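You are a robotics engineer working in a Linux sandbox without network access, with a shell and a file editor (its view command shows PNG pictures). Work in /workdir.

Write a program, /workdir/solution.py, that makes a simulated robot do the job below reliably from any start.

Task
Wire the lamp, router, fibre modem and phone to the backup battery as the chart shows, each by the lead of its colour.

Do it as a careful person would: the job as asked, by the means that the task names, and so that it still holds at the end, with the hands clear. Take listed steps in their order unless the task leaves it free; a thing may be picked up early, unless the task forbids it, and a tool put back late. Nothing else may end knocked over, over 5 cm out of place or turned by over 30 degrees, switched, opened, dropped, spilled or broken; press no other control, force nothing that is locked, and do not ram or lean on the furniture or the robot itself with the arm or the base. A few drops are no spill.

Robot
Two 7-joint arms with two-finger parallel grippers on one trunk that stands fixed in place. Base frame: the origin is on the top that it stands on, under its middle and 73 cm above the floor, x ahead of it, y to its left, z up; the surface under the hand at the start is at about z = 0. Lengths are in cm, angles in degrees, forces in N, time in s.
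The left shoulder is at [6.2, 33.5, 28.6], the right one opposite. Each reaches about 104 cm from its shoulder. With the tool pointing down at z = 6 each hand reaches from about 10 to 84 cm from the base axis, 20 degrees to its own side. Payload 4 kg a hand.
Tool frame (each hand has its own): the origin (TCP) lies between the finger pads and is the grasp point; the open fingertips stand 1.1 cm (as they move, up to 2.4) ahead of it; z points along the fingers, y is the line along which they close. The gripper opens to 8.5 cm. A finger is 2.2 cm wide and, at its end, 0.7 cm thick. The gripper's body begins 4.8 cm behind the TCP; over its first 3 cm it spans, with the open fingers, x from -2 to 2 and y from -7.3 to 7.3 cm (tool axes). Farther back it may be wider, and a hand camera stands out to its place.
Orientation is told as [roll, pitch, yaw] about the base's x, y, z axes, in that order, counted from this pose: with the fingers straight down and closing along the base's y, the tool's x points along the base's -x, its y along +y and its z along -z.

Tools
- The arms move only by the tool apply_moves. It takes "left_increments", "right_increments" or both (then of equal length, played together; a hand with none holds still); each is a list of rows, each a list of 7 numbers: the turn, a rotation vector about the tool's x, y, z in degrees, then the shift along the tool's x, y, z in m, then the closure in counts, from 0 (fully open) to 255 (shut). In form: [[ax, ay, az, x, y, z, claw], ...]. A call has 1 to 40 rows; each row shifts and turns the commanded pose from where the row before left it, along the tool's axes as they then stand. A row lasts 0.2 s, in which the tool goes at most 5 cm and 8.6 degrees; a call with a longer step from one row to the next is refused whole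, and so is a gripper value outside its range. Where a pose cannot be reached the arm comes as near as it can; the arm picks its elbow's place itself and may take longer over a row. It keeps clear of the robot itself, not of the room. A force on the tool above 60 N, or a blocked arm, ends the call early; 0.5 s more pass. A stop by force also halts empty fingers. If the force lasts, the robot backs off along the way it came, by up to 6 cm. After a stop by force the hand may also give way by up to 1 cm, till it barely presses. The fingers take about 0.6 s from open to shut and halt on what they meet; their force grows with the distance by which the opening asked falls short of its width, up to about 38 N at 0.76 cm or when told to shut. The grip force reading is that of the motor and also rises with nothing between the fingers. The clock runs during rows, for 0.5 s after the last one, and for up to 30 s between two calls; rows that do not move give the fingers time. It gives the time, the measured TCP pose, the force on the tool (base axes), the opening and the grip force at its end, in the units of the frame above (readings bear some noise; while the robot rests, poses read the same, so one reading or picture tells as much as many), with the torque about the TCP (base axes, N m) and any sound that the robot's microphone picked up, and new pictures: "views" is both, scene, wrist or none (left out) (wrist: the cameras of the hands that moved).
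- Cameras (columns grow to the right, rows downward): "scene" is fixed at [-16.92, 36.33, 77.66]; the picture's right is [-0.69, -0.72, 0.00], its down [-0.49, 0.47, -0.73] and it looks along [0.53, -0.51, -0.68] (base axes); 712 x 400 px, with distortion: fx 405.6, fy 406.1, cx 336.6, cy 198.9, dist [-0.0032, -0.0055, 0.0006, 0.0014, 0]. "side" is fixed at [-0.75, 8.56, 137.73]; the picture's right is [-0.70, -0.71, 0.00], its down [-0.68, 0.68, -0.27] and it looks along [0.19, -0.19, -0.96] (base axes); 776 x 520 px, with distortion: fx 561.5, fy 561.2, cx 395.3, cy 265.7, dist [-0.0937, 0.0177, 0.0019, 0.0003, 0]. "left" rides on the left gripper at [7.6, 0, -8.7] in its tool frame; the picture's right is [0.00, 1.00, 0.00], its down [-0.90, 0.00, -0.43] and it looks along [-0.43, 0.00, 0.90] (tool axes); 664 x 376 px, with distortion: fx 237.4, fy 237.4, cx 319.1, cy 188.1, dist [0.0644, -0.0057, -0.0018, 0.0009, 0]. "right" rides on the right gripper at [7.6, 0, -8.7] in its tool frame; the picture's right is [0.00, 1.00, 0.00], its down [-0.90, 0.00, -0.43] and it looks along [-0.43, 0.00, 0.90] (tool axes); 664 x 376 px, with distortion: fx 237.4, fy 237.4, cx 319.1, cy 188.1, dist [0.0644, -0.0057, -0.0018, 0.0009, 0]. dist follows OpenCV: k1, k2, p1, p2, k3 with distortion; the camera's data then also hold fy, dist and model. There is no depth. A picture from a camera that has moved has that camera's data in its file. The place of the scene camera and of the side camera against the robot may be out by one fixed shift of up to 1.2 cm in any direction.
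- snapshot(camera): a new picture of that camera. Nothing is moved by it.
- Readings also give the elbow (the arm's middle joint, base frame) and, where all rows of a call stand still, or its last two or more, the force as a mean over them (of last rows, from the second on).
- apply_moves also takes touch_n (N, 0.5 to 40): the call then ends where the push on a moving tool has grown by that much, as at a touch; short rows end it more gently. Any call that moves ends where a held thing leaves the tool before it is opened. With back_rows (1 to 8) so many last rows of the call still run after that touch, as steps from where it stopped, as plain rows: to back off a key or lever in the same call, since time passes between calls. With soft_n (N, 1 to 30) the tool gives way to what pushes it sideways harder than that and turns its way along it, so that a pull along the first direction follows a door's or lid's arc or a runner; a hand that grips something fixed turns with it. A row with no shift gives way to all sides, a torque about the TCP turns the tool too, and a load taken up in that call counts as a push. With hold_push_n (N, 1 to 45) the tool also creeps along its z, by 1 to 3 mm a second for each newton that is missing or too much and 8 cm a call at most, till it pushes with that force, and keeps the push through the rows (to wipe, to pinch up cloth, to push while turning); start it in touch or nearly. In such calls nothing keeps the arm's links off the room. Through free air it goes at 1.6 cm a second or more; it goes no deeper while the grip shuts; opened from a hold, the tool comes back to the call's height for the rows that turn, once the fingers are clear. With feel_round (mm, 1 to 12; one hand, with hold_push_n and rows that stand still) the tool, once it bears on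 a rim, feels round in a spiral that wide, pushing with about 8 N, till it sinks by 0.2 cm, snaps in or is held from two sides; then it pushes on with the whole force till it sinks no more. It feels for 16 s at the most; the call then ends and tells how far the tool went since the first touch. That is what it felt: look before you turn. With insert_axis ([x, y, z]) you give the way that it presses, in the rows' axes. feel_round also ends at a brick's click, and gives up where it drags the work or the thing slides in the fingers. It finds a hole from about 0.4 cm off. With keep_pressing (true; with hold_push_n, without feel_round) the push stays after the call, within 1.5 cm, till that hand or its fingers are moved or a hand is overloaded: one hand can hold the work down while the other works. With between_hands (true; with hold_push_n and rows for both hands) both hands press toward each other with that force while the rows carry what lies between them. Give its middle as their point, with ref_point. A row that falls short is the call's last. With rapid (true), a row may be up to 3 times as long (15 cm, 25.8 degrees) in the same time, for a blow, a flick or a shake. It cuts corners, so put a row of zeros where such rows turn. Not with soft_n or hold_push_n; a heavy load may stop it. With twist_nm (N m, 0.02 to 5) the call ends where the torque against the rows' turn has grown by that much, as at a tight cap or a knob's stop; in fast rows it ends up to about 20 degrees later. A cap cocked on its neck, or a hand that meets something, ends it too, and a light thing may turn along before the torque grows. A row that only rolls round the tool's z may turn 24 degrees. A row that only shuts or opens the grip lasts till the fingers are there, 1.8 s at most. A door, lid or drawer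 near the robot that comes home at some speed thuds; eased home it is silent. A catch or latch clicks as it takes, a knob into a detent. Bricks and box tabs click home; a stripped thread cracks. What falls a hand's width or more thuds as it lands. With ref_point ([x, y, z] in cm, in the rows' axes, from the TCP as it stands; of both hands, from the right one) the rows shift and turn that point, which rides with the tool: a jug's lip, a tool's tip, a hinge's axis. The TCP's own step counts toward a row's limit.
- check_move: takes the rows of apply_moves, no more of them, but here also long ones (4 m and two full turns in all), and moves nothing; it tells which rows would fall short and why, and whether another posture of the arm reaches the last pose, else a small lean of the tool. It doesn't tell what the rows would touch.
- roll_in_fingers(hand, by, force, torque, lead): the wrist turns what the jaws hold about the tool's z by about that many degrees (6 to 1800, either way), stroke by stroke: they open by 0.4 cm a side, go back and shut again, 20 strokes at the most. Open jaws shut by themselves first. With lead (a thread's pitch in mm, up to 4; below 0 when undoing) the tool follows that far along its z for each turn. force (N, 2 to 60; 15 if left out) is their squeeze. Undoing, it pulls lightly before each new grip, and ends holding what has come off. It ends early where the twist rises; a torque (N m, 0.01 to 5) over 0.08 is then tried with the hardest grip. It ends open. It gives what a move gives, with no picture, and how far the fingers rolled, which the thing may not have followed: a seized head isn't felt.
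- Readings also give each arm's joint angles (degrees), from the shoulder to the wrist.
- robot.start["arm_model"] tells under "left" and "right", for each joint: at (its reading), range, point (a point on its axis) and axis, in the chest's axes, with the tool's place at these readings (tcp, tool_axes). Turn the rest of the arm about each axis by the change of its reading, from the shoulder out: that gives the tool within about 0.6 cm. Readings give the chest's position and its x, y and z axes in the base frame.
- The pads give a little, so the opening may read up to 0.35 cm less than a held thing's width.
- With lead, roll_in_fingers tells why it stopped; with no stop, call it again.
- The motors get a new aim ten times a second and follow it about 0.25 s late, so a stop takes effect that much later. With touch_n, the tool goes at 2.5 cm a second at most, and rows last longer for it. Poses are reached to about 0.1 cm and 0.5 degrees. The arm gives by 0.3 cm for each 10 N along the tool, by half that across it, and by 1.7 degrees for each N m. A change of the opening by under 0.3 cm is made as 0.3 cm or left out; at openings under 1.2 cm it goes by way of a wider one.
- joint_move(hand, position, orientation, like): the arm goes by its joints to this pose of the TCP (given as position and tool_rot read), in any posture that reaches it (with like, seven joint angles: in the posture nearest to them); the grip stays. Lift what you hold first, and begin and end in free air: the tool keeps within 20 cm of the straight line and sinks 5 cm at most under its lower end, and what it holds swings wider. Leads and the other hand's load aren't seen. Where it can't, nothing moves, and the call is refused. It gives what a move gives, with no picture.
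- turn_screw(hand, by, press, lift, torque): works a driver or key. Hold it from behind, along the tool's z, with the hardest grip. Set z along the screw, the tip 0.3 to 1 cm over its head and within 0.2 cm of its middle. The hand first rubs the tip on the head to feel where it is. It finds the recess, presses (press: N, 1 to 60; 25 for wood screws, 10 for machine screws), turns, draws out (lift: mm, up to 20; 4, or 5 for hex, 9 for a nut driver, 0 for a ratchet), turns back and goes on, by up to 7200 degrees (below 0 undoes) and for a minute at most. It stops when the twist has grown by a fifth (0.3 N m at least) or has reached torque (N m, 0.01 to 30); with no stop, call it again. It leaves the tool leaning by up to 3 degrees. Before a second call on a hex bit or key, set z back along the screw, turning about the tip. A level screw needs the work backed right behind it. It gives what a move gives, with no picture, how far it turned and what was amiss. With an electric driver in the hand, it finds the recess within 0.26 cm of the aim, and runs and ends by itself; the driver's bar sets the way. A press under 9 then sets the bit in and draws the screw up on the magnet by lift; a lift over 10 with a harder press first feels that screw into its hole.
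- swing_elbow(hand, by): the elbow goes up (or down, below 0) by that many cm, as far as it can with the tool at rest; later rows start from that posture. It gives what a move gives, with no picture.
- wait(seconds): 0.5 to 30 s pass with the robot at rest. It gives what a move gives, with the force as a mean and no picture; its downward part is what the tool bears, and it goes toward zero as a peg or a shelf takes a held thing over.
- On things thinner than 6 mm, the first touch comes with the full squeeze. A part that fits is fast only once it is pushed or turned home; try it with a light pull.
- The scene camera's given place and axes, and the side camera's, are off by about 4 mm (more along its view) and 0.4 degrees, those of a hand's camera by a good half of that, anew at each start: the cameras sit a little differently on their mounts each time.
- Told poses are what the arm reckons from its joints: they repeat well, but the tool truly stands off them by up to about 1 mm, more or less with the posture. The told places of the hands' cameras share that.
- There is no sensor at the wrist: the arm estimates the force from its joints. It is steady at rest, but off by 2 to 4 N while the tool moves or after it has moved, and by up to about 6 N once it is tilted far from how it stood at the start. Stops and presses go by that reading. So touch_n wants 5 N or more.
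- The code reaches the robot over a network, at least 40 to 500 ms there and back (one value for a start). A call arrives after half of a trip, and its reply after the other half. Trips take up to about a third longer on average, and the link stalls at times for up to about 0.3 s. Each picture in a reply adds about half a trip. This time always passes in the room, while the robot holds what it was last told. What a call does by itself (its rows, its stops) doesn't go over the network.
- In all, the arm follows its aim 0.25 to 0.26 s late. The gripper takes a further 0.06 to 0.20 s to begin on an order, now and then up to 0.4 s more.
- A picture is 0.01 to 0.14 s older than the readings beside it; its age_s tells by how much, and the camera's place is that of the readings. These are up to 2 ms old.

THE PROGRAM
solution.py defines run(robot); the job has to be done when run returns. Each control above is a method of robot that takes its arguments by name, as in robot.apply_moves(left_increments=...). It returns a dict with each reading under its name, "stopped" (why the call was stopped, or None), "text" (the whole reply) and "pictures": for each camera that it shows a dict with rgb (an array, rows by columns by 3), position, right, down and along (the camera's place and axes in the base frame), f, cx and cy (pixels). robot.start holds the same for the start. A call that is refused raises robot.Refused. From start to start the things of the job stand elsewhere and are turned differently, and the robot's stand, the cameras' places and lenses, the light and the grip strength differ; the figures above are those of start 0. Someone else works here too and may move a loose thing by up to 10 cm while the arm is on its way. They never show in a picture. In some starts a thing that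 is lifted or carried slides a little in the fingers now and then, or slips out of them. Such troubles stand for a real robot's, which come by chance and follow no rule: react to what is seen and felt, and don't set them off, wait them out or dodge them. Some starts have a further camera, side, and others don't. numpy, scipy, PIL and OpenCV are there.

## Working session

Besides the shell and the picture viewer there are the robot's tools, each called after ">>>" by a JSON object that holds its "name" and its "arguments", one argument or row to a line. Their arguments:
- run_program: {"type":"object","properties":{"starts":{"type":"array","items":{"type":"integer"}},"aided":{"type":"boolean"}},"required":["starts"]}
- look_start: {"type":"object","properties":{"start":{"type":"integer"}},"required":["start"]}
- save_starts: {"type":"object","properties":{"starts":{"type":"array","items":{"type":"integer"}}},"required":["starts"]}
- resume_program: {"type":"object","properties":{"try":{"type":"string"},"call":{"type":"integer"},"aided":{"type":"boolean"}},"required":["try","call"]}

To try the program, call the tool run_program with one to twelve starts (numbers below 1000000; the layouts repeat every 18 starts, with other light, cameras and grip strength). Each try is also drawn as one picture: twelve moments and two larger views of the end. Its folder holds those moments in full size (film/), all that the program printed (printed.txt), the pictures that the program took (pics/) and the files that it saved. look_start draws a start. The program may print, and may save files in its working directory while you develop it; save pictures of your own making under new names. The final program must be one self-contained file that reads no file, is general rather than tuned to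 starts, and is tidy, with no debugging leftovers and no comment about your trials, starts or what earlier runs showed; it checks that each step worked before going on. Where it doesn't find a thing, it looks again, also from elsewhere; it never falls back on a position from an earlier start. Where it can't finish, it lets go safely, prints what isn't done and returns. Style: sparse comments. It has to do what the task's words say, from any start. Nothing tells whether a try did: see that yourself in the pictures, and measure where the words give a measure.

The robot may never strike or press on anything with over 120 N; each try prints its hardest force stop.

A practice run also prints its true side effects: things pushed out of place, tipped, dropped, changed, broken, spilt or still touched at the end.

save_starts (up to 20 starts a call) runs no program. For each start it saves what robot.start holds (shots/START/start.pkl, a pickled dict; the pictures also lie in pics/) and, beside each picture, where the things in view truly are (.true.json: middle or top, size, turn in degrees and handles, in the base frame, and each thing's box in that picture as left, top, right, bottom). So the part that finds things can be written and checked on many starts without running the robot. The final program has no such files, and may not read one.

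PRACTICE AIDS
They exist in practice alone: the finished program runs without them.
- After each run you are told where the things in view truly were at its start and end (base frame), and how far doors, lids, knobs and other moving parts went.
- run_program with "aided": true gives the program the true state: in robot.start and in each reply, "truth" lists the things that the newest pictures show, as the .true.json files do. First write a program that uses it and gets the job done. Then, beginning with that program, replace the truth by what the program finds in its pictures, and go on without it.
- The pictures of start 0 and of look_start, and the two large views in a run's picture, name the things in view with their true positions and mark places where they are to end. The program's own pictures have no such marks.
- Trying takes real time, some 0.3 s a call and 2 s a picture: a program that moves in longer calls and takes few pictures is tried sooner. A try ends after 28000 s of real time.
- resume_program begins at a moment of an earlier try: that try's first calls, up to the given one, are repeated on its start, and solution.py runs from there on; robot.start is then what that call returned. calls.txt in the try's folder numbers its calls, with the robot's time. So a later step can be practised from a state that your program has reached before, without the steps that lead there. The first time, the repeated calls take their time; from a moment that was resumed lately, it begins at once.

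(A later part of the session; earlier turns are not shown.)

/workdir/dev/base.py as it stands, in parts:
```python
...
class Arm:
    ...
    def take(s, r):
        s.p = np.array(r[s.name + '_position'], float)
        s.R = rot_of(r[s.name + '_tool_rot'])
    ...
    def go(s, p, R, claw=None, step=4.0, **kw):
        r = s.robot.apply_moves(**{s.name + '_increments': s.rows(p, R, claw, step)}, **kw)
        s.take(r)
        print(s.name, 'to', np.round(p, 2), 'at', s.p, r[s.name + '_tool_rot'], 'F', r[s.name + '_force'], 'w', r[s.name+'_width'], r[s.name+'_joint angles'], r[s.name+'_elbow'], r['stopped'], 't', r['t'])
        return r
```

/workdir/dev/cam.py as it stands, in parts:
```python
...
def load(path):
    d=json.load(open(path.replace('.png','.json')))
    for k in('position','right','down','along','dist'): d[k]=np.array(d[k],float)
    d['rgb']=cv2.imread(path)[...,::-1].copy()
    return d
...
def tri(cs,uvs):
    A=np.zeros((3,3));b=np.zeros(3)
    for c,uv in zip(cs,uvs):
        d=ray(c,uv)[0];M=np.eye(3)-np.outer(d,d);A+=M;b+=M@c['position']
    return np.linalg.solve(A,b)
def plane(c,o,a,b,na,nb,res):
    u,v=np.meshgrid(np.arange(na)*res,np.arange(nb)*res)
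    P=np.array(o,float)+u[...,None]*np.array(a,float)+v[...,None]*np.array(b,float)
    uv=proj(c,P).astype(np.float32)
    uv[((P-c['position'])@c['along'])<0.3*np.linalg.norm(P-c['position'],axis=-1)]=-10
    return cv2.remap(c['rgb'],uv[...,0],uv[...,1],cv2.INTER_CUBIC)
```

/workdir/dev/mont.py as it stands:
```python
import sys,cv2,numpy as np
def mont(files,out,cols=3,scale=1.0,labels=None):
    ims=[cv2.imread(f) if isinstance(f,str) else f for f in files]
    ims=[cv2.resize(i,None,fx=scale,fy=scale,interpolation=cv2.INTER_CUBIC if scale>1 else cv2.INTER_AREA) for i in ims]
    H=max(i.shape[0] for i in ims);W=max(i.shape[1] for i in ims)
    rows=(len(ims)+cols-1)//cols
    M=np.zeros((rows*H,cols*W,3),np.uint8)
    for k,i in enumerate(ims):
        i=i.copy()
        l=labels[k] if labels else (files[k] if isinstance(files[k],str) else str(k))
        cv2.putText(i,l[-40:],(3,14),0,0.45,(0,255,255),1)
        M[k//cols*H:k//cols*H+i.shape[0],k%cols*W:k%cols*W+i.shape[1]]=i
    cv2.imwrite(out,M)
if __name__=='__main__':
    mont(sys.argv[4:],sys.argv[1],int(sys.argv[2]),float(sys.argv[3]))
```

View /workdir/view/a.png

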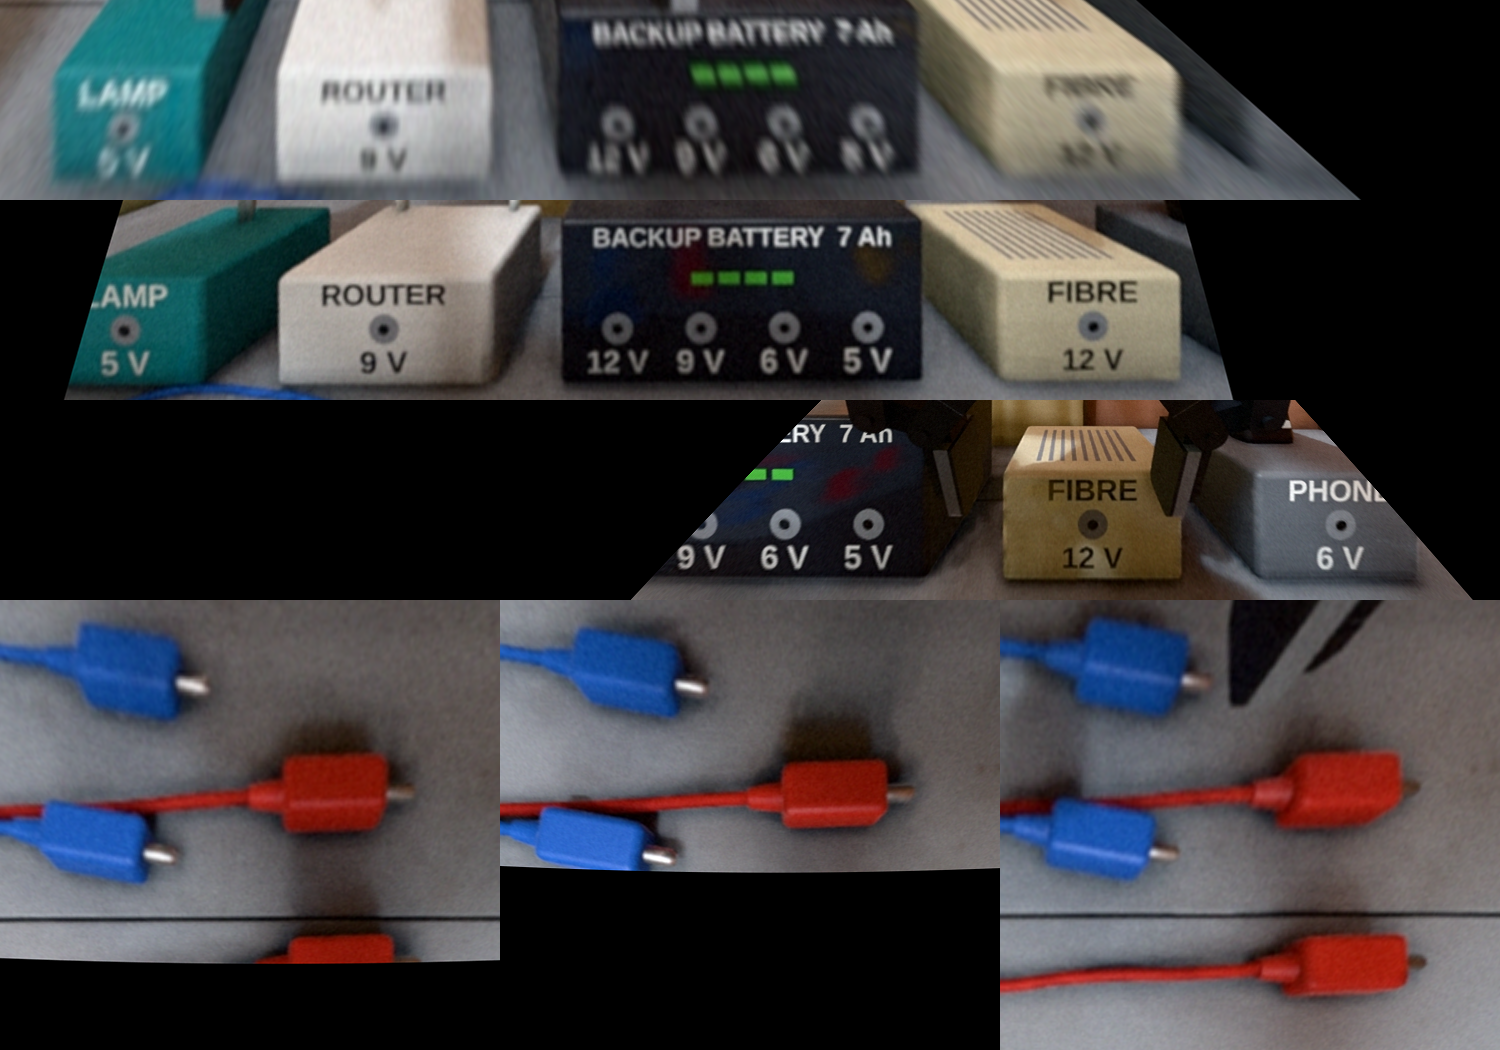

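```bash
cd /workdir; cat > dev/kin.py <<'E'
import numpy as np, pickle
from scipy.spatial.transform import Rotation as Rot
R0 = np.diag([-1.0, 1.0, -1.0])
def rot_of(rpy): return Rot.from_euler('xyz', rpy, degrees=True).as_matrix() @ R0
def orient(yaw=0, lean=0): return rot_of([0, -lean, yaw])
def turn(axis, a):
    x,y,z=axis; K=np.array([[0,-z,y],[z,0,-x],[-y,x,0]]); return np.eye(3)+np.sin(a)*K+(1-np.cos(a))*K@K
class Chain:
    def __init__(s,start,name):
        m=start['arm_model'][name]; A=np.array(start['chest axes']).T; c=np.array(start['chest position'])
        s.q0=np.array(m['at']); s.lo,s.hi=np.array(m['range']).T
        s.pt=np.array(m['point'])@A.T+c; s.ax=np.array(m['axis'])@A.T; s.ax/=np.linalg.norm(s.ax,axis=1)[:,None]
        s.tcp=A@m['tcp']+c; s.R=A@np.array(m['tool_axes']).T
    def fk(s,q):
        R=np.eye(3);t=np.zeros(3);P=[];Z=[]
        for i in range(7):
            P.append(R@s.pt[i]+t);Z.append(R@s.ax[i])
            Ri=turn(s.ax[i],np.radians(q[i]-s.q0[i])); t=t+R@(s.pt[i]-Ri@s.pt[i]); R=R@Ri
        return R@s.tcp+t,R@s.R,np.array(P),np.array(Z)
E
python3 - <<'E'
import sys,re; sys.path.insert(0,'dev')
from kin import *
st=pickle.load(open('shots/0/start.pkl','rb'))
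C={n:Chain(st,n) for n in('left','right')}
np.set_printoptions(precision=2,suppress=True)
for l in open('runs/002_start0/printed.txt'):
    if ' to ' in l and 'at' in l and l.split()[1]=='to':
        g=re.findall(r'\[([^\]]*)\]',l); q=np.array(eval(g[4]))
        p,R,P,Z=C[l.split()[0]].fk(q)
        S,E,W=P[1],P[3],P[5]; u=(W-S)/np.linalg.norm(W-S); e=(E-S)-u*((E-S)@u); up=np.array([0,0,1])-u*u[2]; up/=np.linalg.norm(up)
        print(l.split()[0],p,g[1],E,g[5],'psi',np.degrees(np.arctan2(e@np.cross(u,up),e@up)).round(0))
for n in C:
    p,R,P,Z=C[n].fk(np.zeros(7)); print(n,p,R,P,Z)
for s in range(18):
    st=pickle.load(open(f'shots/{s}/start.pkl','rb')); print(s,st['left_joint angles'],st['right_joint angles'])
E
```

```text
right [ 29.9  -35.03  30.03]  29.93 -35.03  30.07 [ -0.09 -33.17  70.23] -0.11, -33.21, 70.2 psi 0.0
left [29.96  5.01 29.99] 29.98  5.02 30.01 [13.65 30.37 69.89] 13.61, 30.39, 69.91 psi -8.0
left [29.95 -0.03 19.95]  3.000e+01 -1.000e-02  1.995e+01 [20.3  24.93 67.34] 20.3, 24.91, 67.3 psi -14.0
left [30.02 -8.07 22.09] 30.   -8.06 22.06 [10.18 12.7  65.21] 10.2, 12.7, 65.2 psi -7.0
left [33.99 -8.02 11.95] 33.92 -8.04 11.95 [19.6  13.33 63.22] 19.58, 13.31, 63.2 psi -12.0
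left [38.07 -8.01  8.02] 38.11 -8.03  7.99 [24.54 12.77 60.49] 24.62, 12.8, 60.5 psi -14.0
left [38.03  8.16  8.08] 37.95  8.16  8.06 [22.03 20.68 65.5 ] 21.98, 20.7, 65.48 psi -7.0
left [38.05 19.9   8.08] 38.07 19.91  8.1  [19.98 24.53 67.37] 19.99, 24.5, 67.4 psi 0.0
left [31.99 -0.02  7.9 ]  3.192e+01 -1.000e-02  7.840e+00 [29.3  21.4  61.66] 29.31, 21.4, 61.6 psi -22.0
left [29.85 25.01 25.04] 29.87 25.01 25.04 [ 2.82 32.19 70.55] 2.81, 32.2, 70.51 psi 4.0
right [ 30.04 -24.85  24.93]  30.03 -24.9   24.92 [  1.66 -23.16  69.29] 1.7, -23.21, 69.28 psi -21.0
right [ 37.97 -20.     8.06]  38.02 -20.01   8.05 [ 14.15 -13.15  64.83] 14.2, -13.11, 64.8 psi -24.0
right [ 38.2  -31.9    8.12]  38.19 -31.92   8.07 [26.59 -3.47 50.4 ] 26.6, -3.5, 50.42 psi -67.0
right [ 37.78 -44.11   7.94]  37.79 -44.07   7.93 [ 38.8  -18.34  50.53] 38.81, -18.29, 50.51 psi -64.0
right [ 30.   -29.86  24.88]  30.03 -29.86  24.91 [18.65 -0.39 52.  ] 18.7, -0.4, 51.99 psi -85.0
left [  6.01  32.86 133.06] [[-1.  0.  0.]
 [-0. -1.  0.]
 [ 0.  0.  1.]] [[  6.    33.    15.76]
 [  6.    33.54  28.59]
 [  6.    34.18  49.63]
 [  6.    33.53  70.67]
 [  6.    32.9   91.51]
 [  6.01  32.89 102.11]
 [  6.01  32.87 118.85]] [[ 0.  0. -1.]
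 [-0.  1.  0.]
 [ 0.  0.  1.]
 [-0.  1.  0.]
 [ 0.  0.  1.]
 [-0.  1. -0.]
 [ 0.  0.  1.]]
right [  5.99 -32.86 133.06] [[-1. -0. -0.]
 [ 0. -1. -0.]
 [-0. -0.  1.]] [[  6.   -33.    15.76]
 [  6.   -33.54  28.59]
 [  6.   -34.18  49.63]
 [  5.99 -33.54  70.67]
 [  5.99 -32.9   91.51]
 [  5.99 -32.89 102.11]
 [  5.99 -32.86 118.86]] [[ 0.  0.  1.]
 [ 0.  1.  0.]
 [-0.  0. -1.]
 [ 0.  1. -0.]
 [-0.  0. -1.]
 [ 0.  1.  0.]
 [ 0.  0. -1.]]
0 [18.2, 36.3, -23.5, 58.3, 13.7, 87.8, 142.0] [18.0, 19.9, 57.5, 76.6, -16.7, 92.3, -142.9]
1 [10.9, 20.6, -27.0, 79.9, 9.2, 81.8, 142.3] [-40.5, 32.3, -77.8, 87.8, 31.6, 85.4, 142.0]
2 [36.3, 13.1, -5.4, 73.7, 1.2, 93.3, 138.5] [111.3, -28.2, 66.1, 92.8, 25.9, 98.5, 136.1]
3 [23.1, 10.8, -18.4, 82.1, 3.4, 87.7, 138.7] [110.6, -31.5, 64.6, 99.4, 28.4, 94.7, 132.8]
4 [30.9, 27.8, -12.6, 52.4, 5.9, 100.3, 139.0] [31.3, 15.1, 62.3, 91.7, -13.5, 81.3, -147.8]
5 [28.7, 23.9, -9.7, 58.4, 4.0, 97.8, 142.9] [112.1, -31.6, 66.4, 100.1, 28.7, 93.1, 132.6]
6 [27.9, 41.8, -18.3, 39.6, 12.3, 99.9, 140.4] [106.8, -38.1, 71.3, 98.9, 35.9, 94.2, 143.0]
7 [27.3, 13.2, -16.1, 82.5, 3.6, 84.8, 136.7] [-52.4, 37.4, -92.6, 92.4, 37.1, 89.5, 139.2]
8 [31.0, 43.5, -14.5, 36.7, 10.1, 100.6, 140.3] [35.1, 12.9, 62.3, 84.4, -11.4, 89.5, -153.3]
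9 [13.8, 22.3, -24.7, 82.1, 9.4, 77.7, 141.0] [-38.4, 32.4, -75.0, 88.9, 31.4, 82.9, 141.7]
10 [23.5, 11.9, -19.4, 81.4, 4.0, 87.3, 137.4] [110.2, -29.4, 64.7, 94.9, 26.6, 97.7, 135.1]
11 [16.6, 10.8, -25.9, 80.3, 4.7, 90.0, 137.9] [-41.7, 17.7, -77.2, 87.7, 17.3, 88.2, 144.6]
12 [29.1, 24.4, -9.6, 62.5, 3.7, 93.5, 142.2] [-49.5, 33.3, -83.5, 94.1, 33.3, 83.0, 142.7]
13 [23.0, 10.5, -18.2, 80.5, 3.2, 89.5, 139.1] [113.3, -26.7, 68.7, 90.8, 25.1, 98.7, 137.2]
14 [36.4, 25.5, 0.6, 58.2, -0.3, 96.4, 144.2] [10.6, 11.8, 45.1, 80.7, -8.3, 90.8, -146.4]
15 [22.5, 14.1, -22.5, 85.4, 5.4, 81.6, 134.8] [-41.1, 30.8, -79.3, 82.8, 30.2, 90.7, 143.9]
16 [16.6, 35.6, -25.4, 57.0, 14.4, 90.2, 142.3] [-35.8, 30.3, -70.1, 88.2, 28.6, 81.7, 144.0]
17 [30.0, 24.5, -8.6, 59.5, 3.5, 96.2, 142.5] [-38.7, 34.2, -81.3, 83.5, 33.8, 90.3, 139.5]
```

```bash
cd /workdir; cat >> dev/kin.py <<'E'
    def step(s,q,p,R,it=6,w=np.ones(7),L=30.):
        q=q.copy()
        for _ in range(it):
            a,A,P,Z=s.fk(q)
            e=np.r_[(p-a)/L,Rot.from_matrix(R@A.T).as_rotvec()]
            J=np.r_[np.cross(Z,a-P).T/L,Z.T]*w
            free=np.ones(7)
            for k in range(2):
                Jf=J*free
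                d=np.degrees(w*(Jf.T@np.linalg.solve(Jf@Jf.T+1e-4*np.eye(6),e)))
                hit=((q>=s.hi-1e-6)&(d>0))|((q<=s.lo+1e-6)&(d<0))
                if not hit.any(): break
                free[hit]=0
            q=np.clip(q+d,s.lo,s.hi)
        return q
E
python3 - <<'E'
import sys,re; sys.path.insert(0,'dev')
from kin import *
st=pickle.load(open('shots/0/start.pkl','rb'))
C={n:Chain(st,n) for n in('left','right')}
np.set_printoptions(precision=1,suppress=True,linewidth=150)
Q={n:C[n].q0 for n in C}
for l in open('runs/002_start0/printed.txt'):
    if ' to ' in l and 'at' in l and l.split()[1]=='to':
        n=l.split()[0];c=C[n]
        g=re.findall(r'\[([^\]]*)\]',l); q1=np.array(eval(g[4]))
        p0,Ra,_,_=c.fk(Q[n]);p1,Rb,_,_=c.fk(q1); rv=Rot.from_matrix(Ra.T@Rb).as_rotvec()
        q=Q[n]
        for t in np.linspace(0,1,30)[1:]: q=c.step(q,p0+t*(p1-p0),Ra@Rot.from_rotvec(rv*t).as_matrix(),3)
        print(n,q1,q-q1); Q[n]=q1
E
```

```text
right [  -3.5   -8.3    1.3  115.4    0.3   72.9 -175.3] [-1.5  0.  -1.3 -0.  -0.2 -0.   0.3]
left [ 23.4  11.5 -31.4  96.9   6.3  73.3 123.9] [ 0.9 -0.1  1.1  0.  -0.3 -0.   0.3]
left [ 31.6  23.4 -30.6 102.1  13.7  58.3 112.6] [ 0.4 -0.1  0.5  0.  -0.3 -0.1  0.3]
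left [ 79.9  29.7 -13.3 109.1  65.2  66.7  46.4] [-0.9  0.1 -1.2 -0.   0.4  0.5 -0.3]
left [ 56.7  34.9 -19.1 105.6  52.3  45.4  68.7] [ 0.1 -0.   0.1  0.  -0.1 -0.1  0.1]
left [ 48.7  41.  -20.6 101.   50.1  42.2  77.6] [ 0.1 -0.   0.1  0.  -0.1 -0.   0.1]
left [ 39.1  28.9 -13.1 127.   63.6  24.1  71.1] [ 0.4 -0.1  0.6  0.  -0.3 -0.2  0.3]
left [ 33.1  22.8   2.6 140.9  96.4   9.   54.1] [-2.2  0.1 -2.8 -0.1 -0.7  1.1  0.7]
left [ 27.9  38.7 -35.3 108.6  32.2  43.   98.5] [ 1.1 -0.5  1.7  0.  -1.5 -0.6  1.4]
left [-26.4  -3.8 -41.2 120.4  -2.9  62.3 166.7] [-4.4 -0.2 -3.9 -0.1 -0.4  0.   0.6]
right [ -71.6  -13.9  -73.9  119.6  -14.5   65.1 -175.7] [-0.5 -0.5  0.   0.  -0.5  0.2  0.7]
right [-116.6  -29.9 -130.5  140.3  -92.4   15.1 -112.1] [-35.5   8.2 -44.5   1.1  18.1 -23.  -18.1]
right [-126.7  -57.9  -85.9  145.   -88.5   67.4  -83.7] [ -1.8  12.5 -12.5   0.   -2.6 -16.8   1. ]
right [-157.8  -57.7  -89.4  141.7  -87.    75.3  -58.8] [-0.   0.2 -0.2  0.  -0.  -0.3 -0. ]
right [-112.5  -55.5  -51.9  121.7  -41.    97.1 -110. ] [-0.1 -0.2  0.1  0.  -0.   0.2  0.2]
```

```bash
cd /workdir; cat dev/base.py > solution.py; cat >> solution.py <<'E'

def settle(A,p,R,**kw):
    r=A.go(p,R,**kw)
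    for i in range(2):
        if np.linalg.norm(A.p-p)>0.04: r=A.go(p,R,**kw)
    return r
def run(robot):
    L, Rr = Arm(robot, 'left'), Arm(robot, 'right')
    Rr.go([30, -58, 30], orient(0, 0))
    L.go([30, 5, 30], orient(0, 0))
    L.go([22, -5, 4.5], orient(0, 0), claw=208)
    r=L.go([22, -5, 1.5], orient(0, 0), step=0.2, touch_n=6); print(r['text'])
    L.go([22, -5, 15], orient(0, 0))
    lean=12
    for c,yaw,sock in (([30.6,-25.7,0.8],62,[41.3,-20.07,3.42]),([34.7,-29.6,0.8],74,[41.2,24.6,3.42])):
        R=orient(yaw,lean); d=np.array([np.cos(np.radians(yaw)),np.sin(np.radians(yaw)),0])
        off=np.array([-0.2/np.cos(np.radians(lean)),0,1.92])
        p=np.array(c)-R@off
        L.go(p+[0,0,12],R,claw=150,views='wrist')
        settle(L,p+[0,0,4],R)
        robot.snapshot(camera='left')
        r=settle(L,p,R,step=1.5)
        robot.snapshot(camera='left')
        r=robot.apply_moves(left_increments=[[0,0,0,0,0,0,255]],views='wrist'); L.claw=255; L.take(r); print(r['text'])
        L.go(p+[0,0,8],R,views='wrist')
        R=orient(0,lean); seat=np.array(sock)-[1.5,0,0]-R@off
        L.go(seat+[-6,0,5],R,views='both')
        settle(L,seat+[-3,0,0],R); robot.snapshot(camera='left')
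        settle(L,seat+[-1.4,0,0],R); robot.snapshot(camera='left')
        print('seat',seat)
        for k in range(6):
            r=L.go(seat+[-1.1+0.3*k,0,0],R,step=0.1); print(r['text'] if 'ound' in r['text'] else r['left_torque'])
            if abs(r['left_force'][0])>45: break
        robot.snapshot(camera='left')
        r=L.go(seat+[-0.3,0,0],R,step=0.1)
        r=robot.apply_moves(left_increments=[[0,0,0,0,0,0,160]],views='wrist'); L.claw=160; L.take(r); print(r['text'])
        L.go(L.p+[-1,0,4],R,views='wrist')
        L.go(L.p+[-4,0,8],R,views='both')
E
```

```text
(no output)
```

>>> {"name": "run_program", "arguments": {
  "starts": [0]
}}

```text
start 0: the program ran to its end; ended at 89 s after 66 calls; force stops 0; side effects: none; picture: runs/003_start0/film.png
truly, at the start (base frame, cm): yellow lead middle [24.5, -41.9, 0.4]; yellow plug middle [30.6, -25.7, 0.8], turned -118.0 degrees; yellow plug middle [34.7, -29.6, 0.8], turned -106.0 degrees; red lead middle [29.3, 6.4, 0.3]; red plug middle [27.3, -10.1, 0.8], turned 94.0 degrees; red plug middle [32.5, -10.0, 0.8], turned 84.0 degrees; blue lead middle [35.7, 12.7, 0.3]; blue plug middle [31.0, -2.9, 0.8], turned -147.0 degrees; blue plug middle [36.1, -3.9, 0.8], turned 68.0 degrees; green lead middle [24.2, -33.9, 0.3]; green plug middle [14.6, -20.1, 0.8], turned 146.0 degrees; green plug middle [19.3, -18.0, 0.8], turned 171.0 degrees
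truly, at the end (base frame, cm): yellow lead middle [37.0, 6.7, 1.6]; yellow plug middle [39.9, -19.9, 3.5], turned -57.0 degrees; yellow plug middle [31.7, 22.5, 1.3], turned 161.0 degrees; red lead middle [28.7, 14.3, 0.3]; red plug middle [29.5, -2.3, 0.8], turned 134.0 degrees; red plug middle [32.1, -1.7, 0.8], turned 101.0 degrees; blue lead middle [35.3, 16.2, 0.3]; blue plug middle [30.6, 0.8, 0.8], turned 137.0 degrees; blue plug middle [34.3, 0.2, 0.8], turned 27.0 degrees; green lead middle [33.5, 12.4, 1.3]; green plug middle [35.3, 38.9, 0.8], turned -167.0 degrees; green plug middle [21.4, 2.1, 0.8], turned -136.0 degrees

seat [39.10080955 24.6         5.25553208]
left to [38.   24.6   5.26] at [37.97 24.61  5.28] [0.1, -11.8, 0.3] F [-0.6, -1.0, 0.6] w 1.6 [17.4, 27.2, -0.9, 138.4, 51.7, 5.3, 110.4] [24.5, 27.8, 66.0] None t 76.3
[0.23, 0.03, -0.11]
left to [38.3  24.6   5.26] at [38.27 24.63  5.22] [0.1, -11.7, 0.3] F [-1.1, -1.7, 0.8] w 1.6 [16.6, 27.5, -1.5, 137.9, 51.7, 5.7, 110.7] [24.68, 28.0, 65.92] None t 77.7
[0.21, -0.09, -0.04]
left to [38.6  24.6   5.26] at [38.61 24.56  5.23] [0.0, -12.2, -0.1] F [-1.3, -1.3, 0.9] w 1.6 [17.2, 27.6, -0.6, 137.7, 52.4, 5.1, 110.5] [24.69, 27.8, 65.89] None t 79.2
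[0.1, -0.08, 0.01]
left to [38.9  24.6   5.26] at [38.83 24.62  5.29] [0.1, -12.1, 0.0] F [-3.2, -1.4, 1.5] w 1.6 [15.8, 27.6, -2.2, 137.2, 52.0, 6.1, 111.0] [24.91, 28.2, 65.9] None t 80.4
[0.3, 0.0, 0.0]
left to [39.2  24.6   5.26] at [38.85 24.58  5.17] [0.2, -11.7, -0.2] F [-9.3, -1.2, 3.7] w 1.6 [14.7, 28.0, -3.6, 136.7, 51.7, 6.8, 111.5] [25.2, 28.49, 65.81] None t 81.8
[0.2, 0.12, 0.11]
left to [39.5  24.6   5.26] at [38.88 24.59  5.17] [0.2, -11.0, -0.3] F [-18.1, -2.4, 4.7] w 1.6 [11.9, 28.2, -6.9, 135.9, 50.6, 8.7, 112.9] [25.51, 29.41, 65.7] None t 83.8
[0.25, 0.2, -0.01]
left to [38.8  24.6   5.26] at [38.85 24.6   5.12] [-0.2, -11.7, 0.1] F [-17.7, -3.0, 1.8] w 1.6 [14.3, 28.0, -3.5, 136.9, 52.1, 6.2, 111.3] [25.2, 28.59, 65.82] None t 85.0
t: 86.5
left_position: [38.85, 24.6, 5.1]
left_tool_rot: [-0.3, -11.7, 0.1]
left_force: [-0.8, -1.6, 0.3]
left_mean force: [-1.02, -1.82, 0.18]
left_torque: [0.22, -0.01, -0.07]
left_width: 3.15
left_grip_force: 0.0
left_joint angles: [14.4, 28.0, -3.4, 137.0, 52.2, 6.1, 111.1]
left_elbow: [25.19, 28.61, 65.7]
right_position: [30.07, -57.98, 30.09]
right_tool_rot: [0.0, 0.0, 0.0]
right_force: [-0.4, 0.7, -2.0]
right_mean force: [-0.37, 0.67, -1.99]
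right_torque: [-0.16, -0.16, -0.04]
right_width: 8.51
right_grip_force: 0.0
right_joint angles: [7.4, 9.2, 62.7, 102.4, -8.5, 73.5, -122.5]
right_elbow: [13.3, -32.9, 70.01]
left joints allow a turn about the tool's z of: [180.0, -360.0]
chest position: [0.0, -0.0, 28.59]
chest axes: [[1.0, 0.0, 0.0], [0.0, 1.0, 0.0], [0.0, 0.0, 1.0]]
left to [37.85 24.6   9.1 ] at [38.81 24.58  9.42] [-0.2, -13.5, 0.1] F [0.1, -1.4, 0.0] w 3.15 [3.0, 21.0, -18.5, 135.9, 44.6, 15.6, 118.1] [20.89, 32.8, 67.9] None t 87.6
left to [34.81 24.58 17.42] at [34.68 24.52 17.34] [0.2, -12.5, 0.1] F [-0.3, -1.5, 0.7] w 3.19 [-14.6, 5.0, -37.6, 133.1, 15.2, 32.3, 145.2] [9.01, 34.5, 70.5] None t 88.8
```

```bash
cd /workdir; grep -v -E '^(right_|chest|left_(joint|elbow|mean|tool))' runs/003_start0/printed.txt | sed -E 's/(w [0-9.]+) \[[^]]*\] \[[^]]*\]/\1/' | head -90; ls runs/003_start0/pics/*.png | xargs -n1 basename | tr '\n' ' '; python3 dev/mont.py view/a.png 3 0.8 $(ls runs/003_start0/pics/*_left.png | sed -n '2,13p')
```

```text
right to [ 30 -58  30] at [ 30.08 -57.97  30.09] [0.0, 0.0, 0.0] F [-0.2, 0.5, -2.0] w 8.51 None t 2.6
left to [30  5 30] at [29.94  5.01 29.99] [0.0, -0.1, 0.0] F [-0.5, -1.6, 0.0] w 8.51 None t 4.7
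left to [22.  -5.   4.5] at [22.03 -5.    4.5 ] [0.2, 0.1, 0.1] F [-0.5, -1.3, -0.9] w 1.6 None t 7.1
left to [22.  -5.   1.5] at [22.01 -5.05  2.43] [0.1, 0.1, 0.0] F [-1.6, -0.3, -0.7] w 1.6 stopped in row 13 (left hand): the force on the tool changed by as much as was asked; the commanded pose now lies on the row's line, as far along as the tool got t 10.4
t: 10.4
left_position: [22.01, -5.05, 2.43]
left_force: [-1.6, -0.3, -0.7]
left_torque: [0.14, -0.17, -0.03]
left_width: 1.6
left_grip_force: 0.0
left joints allow a turn about the tool's z of: [120.0, -310.0]
stopped in row 13 (left hand): the force on the tool changed by as much as was asked; the commanded pose now lies on the row's line, as far along as the tool got
left to [22 -5 15] at [21.97 -4.93 15.05] [-0.2, -0.2, 0.0] F [-0.7, -1.0, -1.3] w 1.6 None t 12.0
left to [ 30.32 -26.23  14.64] at [ 30.24 -26.29  14.51] [0.3, -12.1, 61.8] F [-0.9, -2.7, -0.7] w 3.53 None t 14.6
left to [ 30.32 -26.23   6.64] at [ 30.44 -26.2    6.69] [-0.2, -12.0, 61.9] F [-0.3, -1.6, 0.4] w 3.53 None t 15.7
left to [ 30.32 -26.23   6.64] at [ 30.31 -26.25   6.67] [-0.2, -12.0, 62.3] F [-0.4, -1.8, -0.1] w 3.53 None t 16.6
left to [ 30.32 -26.23   6.64] at [ 30.29 -26.26   6.59] [0.3, -12.1, 61.7] F [-0.3, -2.4, 0.7] w 3.53 None t 17.6
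left to [ 30.32 -26.23   2.64] at [ 30.25 -26.25   2.65] [0.0, -11.7, 62.2] F [-2.2, -1.8, 0.0] w 3.53 None t 19.2
left to [ 30.32 -26.23   2.64] at [ 30.34 -26.2    2.6 ] [-0.1, -12.3, 62.1] F [-0.3, -1.3, -0.2] w 3.53 None t 20.0
left to [ 30.32 -26.23   2.64] at [ 30.34 -26.25   2.7 ] [0.0, -11.7, 61.6] F [-0.3, -1.2, 0.2] w 3.53 None t 21.0
t: 22.2
left_position: [30.33, -26.24, 2.66]
left_force: [-0.2, -1.2, 0.3]
left_torque: [0.33, -0.05, -0.05]
left_width: 1.6
left_grip_force: 37.8
left joints allow a turn about the tool's z of: [140.0, -240.0]
left to [ 30.32 -26.23  10.64] at [ 30.3  -26.21  10.72] [0.0, -12.0, 62.1] F [-0.3, -0.9, -1.0] w 1.6 None t 23.3
left to [ 33.2  -20.07  10.26] at [ 33.18 -20.09  10.26] [0.2, -11.9, 0.0] F [-0.9, -0.6, 0.3] w 1.6 None t 25.8
left to [ 36.2  -20.07   5.26] at [ 36.25 -20.04   5.14] [-0.4, -12.0, 0.2] F [-0.9, 0.1, -0.1] w 1.6 None t 26.9
left to [ 36.2  -20.07   5.26] at [ 36.21 -20.09   5.25] [0.4, -12.0, 0.1] F [-1.2, -0.5, -0.1] w 1.6 None t 27.8
left to [ 37.8  -20.07   5.26] at [ 37.83 -20.09   5.32] [-0.2, -11.9, -0.2] F [-1.8, -0.3, -0.3] w 1.6 None t 28.8
left to [ 37.8  -20.07   5.26] at [ 37.8  -20.13   5.31] [0.2, -12.3, 0.2] F [-1.5, -0.1, 0.0] w 1.6 None t 29.6
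left to [ 37.8  -20.07   5.26] at [ 37.74 -20.     5.18] [-0.2, -12.0, -0.2] F [-1.4, 0.1, -0.2] w 1.6 None t 30.4
seat [ 39.20080955 -20.07         5.25553208]
left to [ 38.1  -20.07   5.26] at [ 38.13 -20.04   5.24] [-0.1, -12.0, -0.2] F [-1.2, 0.7, -0.4] w 1.6 None t 32.3
[-0.01, -0.08, -0.15]
left to [ 38.4  -20.07   5.26] at [ 38.42 -20.05   5.31] [-0.1, -12.0, 0.4] F [-2.4, 2.0, 2.4] w 1.6 None t 33.5
[0.15, -0.27, 0.09]
left to [ 38.7  -20.07   5.26] at [ 38.52 -20.03   5.32] [0.4, -11.6, -0.1] F [-4.4, 2.6, 3.0] w 1.6 None t 34.7
[0.17, -0.23, -0.05]
left to [ 39.   -20.07   5.26] at [ 38.69 -20.03   5.3 ] [0.4, -11.8, 0.1] F [-8.5, 4.5, 4.1] w 1.6 None t 36.3
[0.31, -0.19, 0.12]
left to [ 39.3  -20.07   5.26] at [ 38.93 -20.03   5.31] [0.3, -12.0, -0.1] F [-13.6, 7.9, 6.8] w 1.6 None t 38.3
[0.04, -0.19, 0.18]
left to [ 39.6  -20.07   5.26] at [ 39.35 -20.03   5.31] [0.1, -11.7, -0.1] F [-17.6, 12.3, 9.1] w 1.6 None t 40.4
[0.43, 0.03, 0.11]
left to [ 38.9  -20.07   5.26] at [ 39.33 -20.03   5.3 ] [0.0, -12.0, -0.1] F [-12.5, 10.9, 9.1] w 1.6 None t 42.1
t: 43.6
left_position: [39.33, -20.02, 5.3]
left_force: [-1.3, -0.3, -0.4]
left_torque: [0.24, -0.17, -0.08]
left_width: 3.19
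left_grip_force: 0.1
left joints allow a turn about the tool's z of: [90.0, -330.0]
left to [ 38.33 -20.02   9.3 ] at [ 38.8  -20.29   9.05] [-0.8, -12.8, 0.1] F [-0.6, -1.1, 0.3] w 3.19 None t 44.7
left to [ 34.8  -20.29  17.05] at [ 34.82 -20.23  17.08] [-0.3, -12.1, 0.0] F [-0.8, 0.2, -0.6] w 3.15 None t 46.0
left to [ 34.53 -30.18  14.64] at [ 34.55 -28.31  14.98] [0.1, -11.8, 60.7] F [-0.8, -2.4, -0.7] w 3.5 None t 49.1
left to [ 34.53 -30.18   6.64] at [ 34.55 -28.89  11.2 ] [-0.2, -11.5, 66.8] F [-0.1, -1.6, -0.3] w 3.5 None t 53.7
left to [ 34.53 -30.18   6.64] at [ 34.4  -29.13  10.08] [-0.4, -11.5, 68.4] F [-0.8, -2.1, -1.1] w 3.5 None t 54.5
left to [ 34.53 -30.18   6.64] at [ 34.43 -29.25   8.91] [-0.7, -11.3, 70.7] F [-1.3, -2.4, -1.6] w 3.5 None t 55.8
left to [ 34.53 -30.18   2.64] at [ 34.42 -29.62   5.05] [-0.9, -11.6, 72.4] F [-1.6, -0.7, 0.0] w 3.5 None t 58.6
left to [ 34.53 -30.18   2.64] at [ 34.37 -29.65   3.86] [-0.6, -11.4, 73.2] F [0.3, -0.4, -0.6] w 3.5 None t 60.0
left to [ 34.53 -30.18   2.64] at [ 34.39 -29.71   3.23] [-0.7, -11.3, 73.7] F [0.1, -0.3, -0.8] w 3.5 None t 61.3
t: 62.7
left_position: [34.39, -29.7, 3.2]
left_force: [0.3, -0.2, -0.8]
left_torque: [0.05, 0.12, -0.12]
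left_width: 1.6
left_grip_force: 38.2
left joints allow a turn about the tool's z of: [130.0, -210.0]
left to [ 34.53 -30.18  10.64] at [ 34.31 -29.66   4.59] [-0.7, -11.3, 73.7] F [-0.5, -1.2, -1.1] w 1.6 None t 64.4
left to [33.1  24.6  10.26] at [33.02 24.58 10.12] [0.0, -11.9, 0.2] F [-0.8, -2.2, -0.7] w 1.6 None t 69.0
left to [36.1  24.6   5.26] at [36.13 24.68  5.28] [-0.2, -11.9, 0.0] F [-1.0, -1.6, 0.3] w 1.6 None t 70.4
left to [36.1  24.6   5.26] at [36.13 24.5   5.3 ] [-0.1, -12.0, 0.0] F [-0.6, -1.7, 0.6] w 1.6 None t 71.2
left to [36.1  24.6   5.26] at [36.14 24.67  5.15] [-0.1, -11.9, 0.0] F [-0.9, -2.5, 0.6] w 1.6 None t 72.0
left to [37.7  24.6   5.26] at [37.64 24.58  5.3 ] [0.3, -12.3, -0.1] F [-0.6, -1.9, 0.9] w 1.6 None t 73.1
left to [37.7  24.6   5.26] at [37.75 24.55  5.22] [-0.2, -11.9, -0.1] F [-0.8, -2.2, 0.6] w 1.6 None t 73.9
left to [37.7  24.6   5.26] at [37.65 24.64  5.31] [-0.1, -12.0, -0.1] F [-0.7, -2.1, 0.5] w 1.6 None t 74.7
seat [39.10080955 24.6         5.25553208]
left to [38.   24.6   5.26] at [37.97 24.61  5.28] [0.1, -11.8, 0.3] F [-0.6, -1.0, 0.6] w 1.6 None t 76.3
[0.23, 0.03, -0.11]
left to [38.3  24.6   5.26] at [38.27 24.63  5.22] [0.1, -11.7, 0.3] F [-1.1, -1.7, 0.8] w 1.6 None t 77.7
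[0.21, -0.09, -0.04]
left to [38.6  24.6   5.26] at [38.61 24.56  5.23] [0.0, -12.2, -0.1] F [-1.3, -1.3, 0.9] w 1.6 None t 79.2
[0.1, -0.08, 0.01]
left to [38.9  24.6   5.26] at [38.83 24.62  5.29] [0.1, -12.1, 0.0] F [-3.2, -1.4, 1.5] w 1.6 None t 80.4
[0.3, 0.0, 0.0]
left to [39.2  24.6   5.26] at [38.85 24.58  5.17] [0.2, -11.7, -0.2] F [-9.3, -1.2, 3.7] w 1.6 None t 81.8
[0.2, 0.12, 0.11]
000_left.png 000_right.png 000_scene.png 000_side.png 007_left.png 012_left.png 017_left.png 018_left.png 019_left.png 020_left.png 020_scene.png 023_left.png 027_left.png 036_left.png 038_left.png 040_left.png 041_left.png 041_scene.png 042_left.png 047_left.png 052_left.png 053_left.png 054_left.png 055_left.png 055_scene.png 059_left.png 064_left.png 072_left.png 074_left.png 076_left.png 077_left.png 077_scene.png 
```

View /workdir/view/a.png

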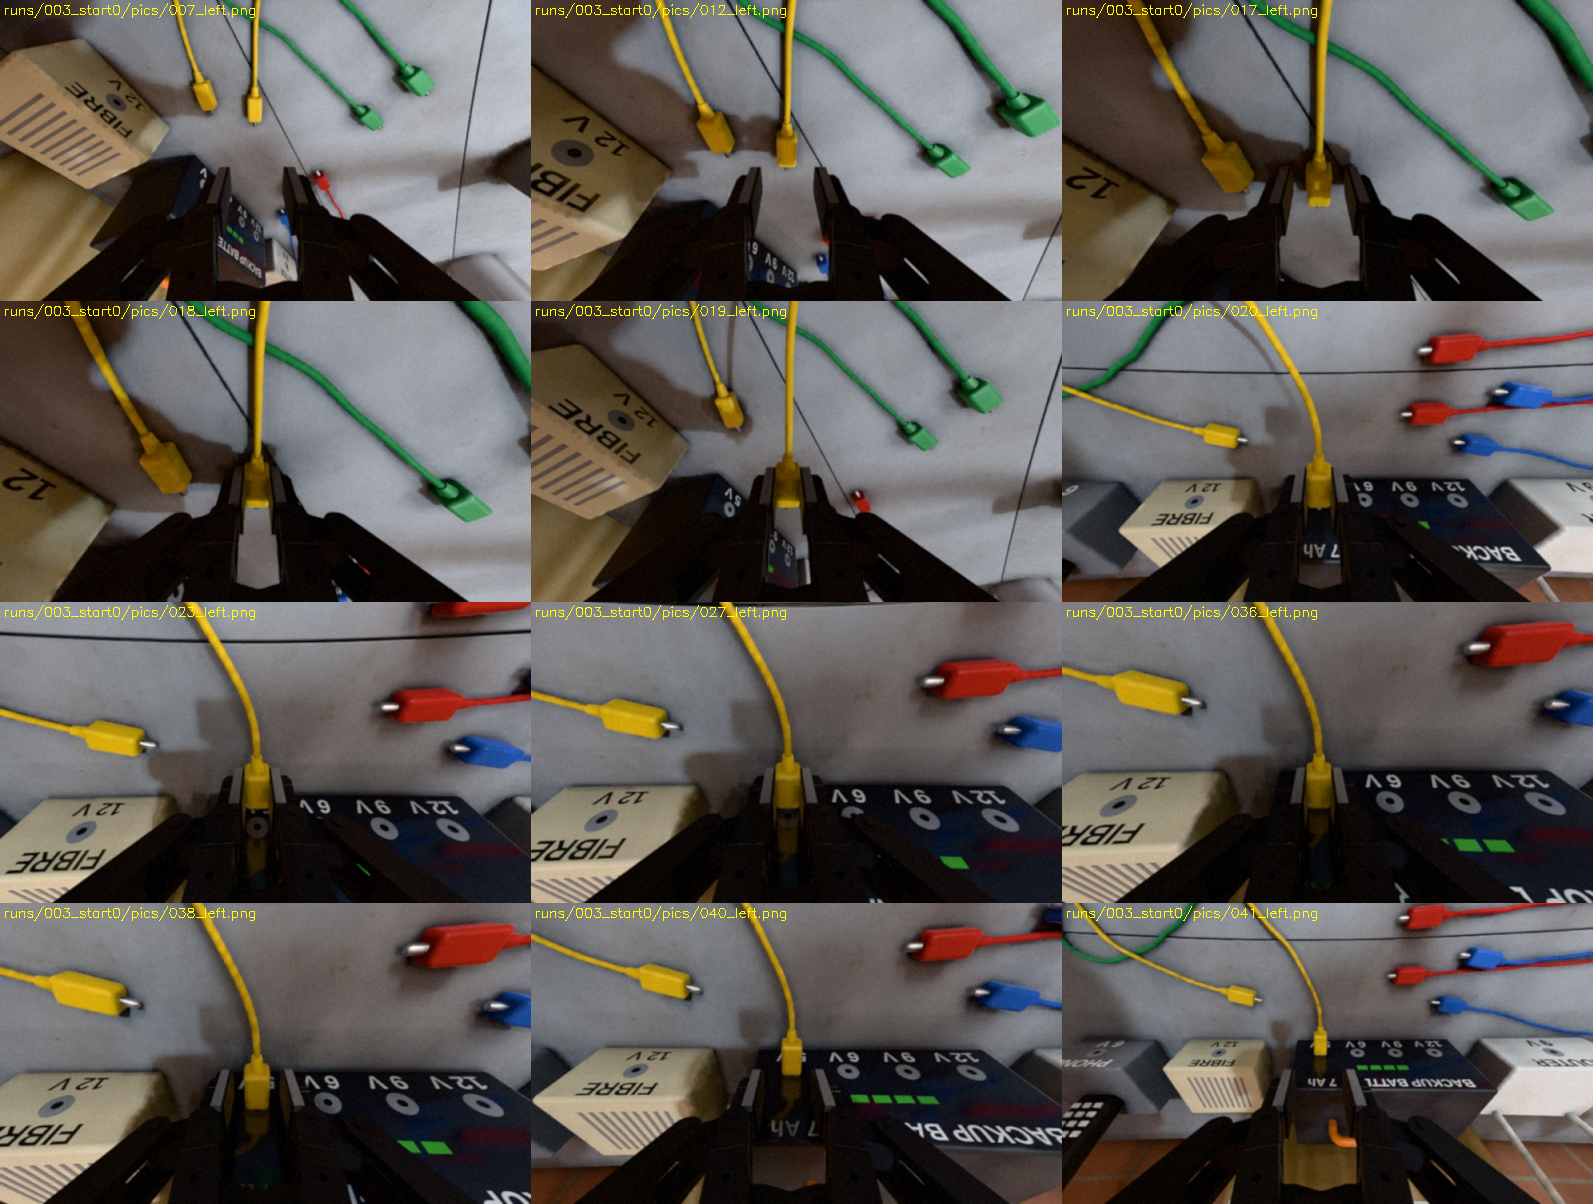

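View /workdir/runs/003_start0/film.png

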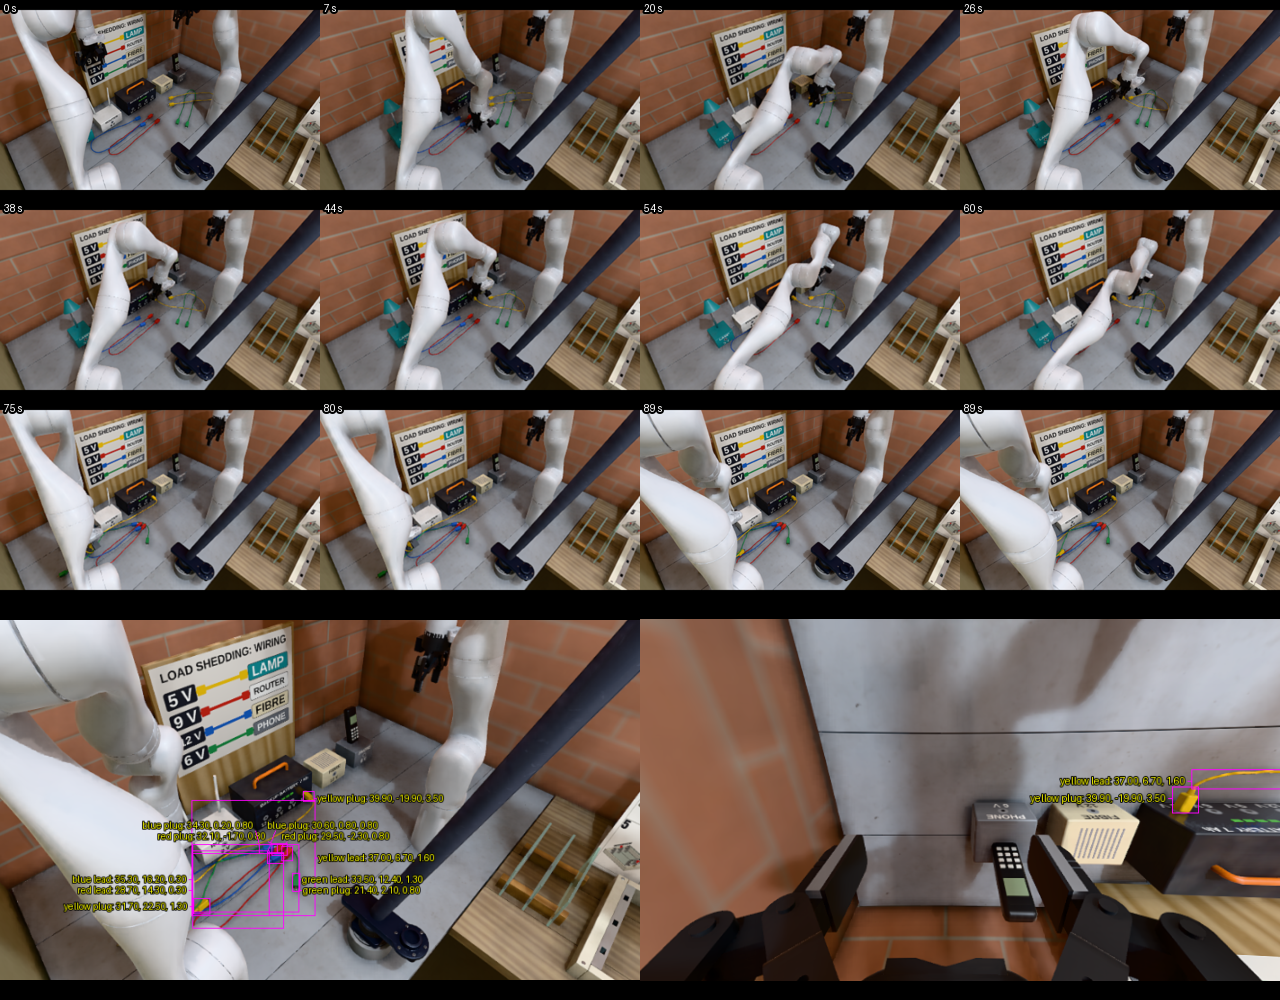

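```bash
cd /workdir; python3 - <<'E'
import sys; sys.path.insert(0,'dev')
from cam import *
from mont import mont
ims=[]
for s,k in [(0,'side'),(2,'side'),(3,'scene'),(15,'scene')]:
    c=load(f'shots/{s}/pics/000_{k}.png')
    im=plane(c,[85,90,0],[0,-1,0],[-1,0,0],760,420,0.25)[...,::-1].copy()
    for y in range(-100,91,10):
        u=int((90-y)*4); cv2.line(im,(u,0),(u,419),(0,255,255) if y==0 else (120,160,160),1); cv2.putText(im,str(y),(u+2,410),0,0.4,(0,255,255))
    for x in range(-10,85,10):
        v=int((85-x)*4); cv2.line(im,(0,v),(759,v),(120,160,160),1); cv2.putText(im,str(x),(2,v-2),0,0.4,(0,255,255))
    ims.append(im)
mont(ims,'view/a.png',2,1,['0','2','3','15'])
a,b=load('shots/3/pics/000_scene.png'),load('shots/3/pics/000_side.png')
print('shade top',tri([a,b],[(170,527-400),(1246-776,82)]),'shade mid',tri([a,b],[(170,543-400),(1238-776,93)]))
print('towel line end',tri([a,b],[(452,462-400),(912-776,48)]))
a,b=load('shots/2/pics/000_scene.png'),load('shots/2/pics/000_side.png')
print('towel line end',tri([a,b],[(2002-1424,12),(205,107)]))
print('towel low corner',tri([a,b],[(1862-1424,212),(235,215)]))
a,b=load('shots/0/pics/000_scene.png'),load('shots/0/pics/000_side.png')
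print('chart top right',tri([a,b],[(325,6),(330,30)]))
print('antenna',tri([a,load('shots/0/pics/000_left.png')],[(239,174),(290,121)]))
print('phone',tri([a,load('shots/0/pics/000_right.png')],[(389,99),(314,174)]))
print('handle',tri([a,load('shots/0/pics/000_left.png')],[(282,176),(205,80)]))
E
```

```text
shade top [49.87881093 29.93784865 28.07079293] shade mid [48.67865411 31.03788334 22.86090408]
towel line end [ 20.48384875 -18.89671565  87.52588983]
towel line end [ 20.46904265 -19.60551739  87.95379716]
towel low corner [ 24.147285   -21.45340792  61.57323352]
chart top right [ 62.14666455 -35.35274326  43.9669491 ]
antenna [49.88770747  3.32442143 19.07678955]
phone [ 49.64617198 -48.39945715  18.24236579]
handle [46.98373661 -5.60770563 14.50513332]
```

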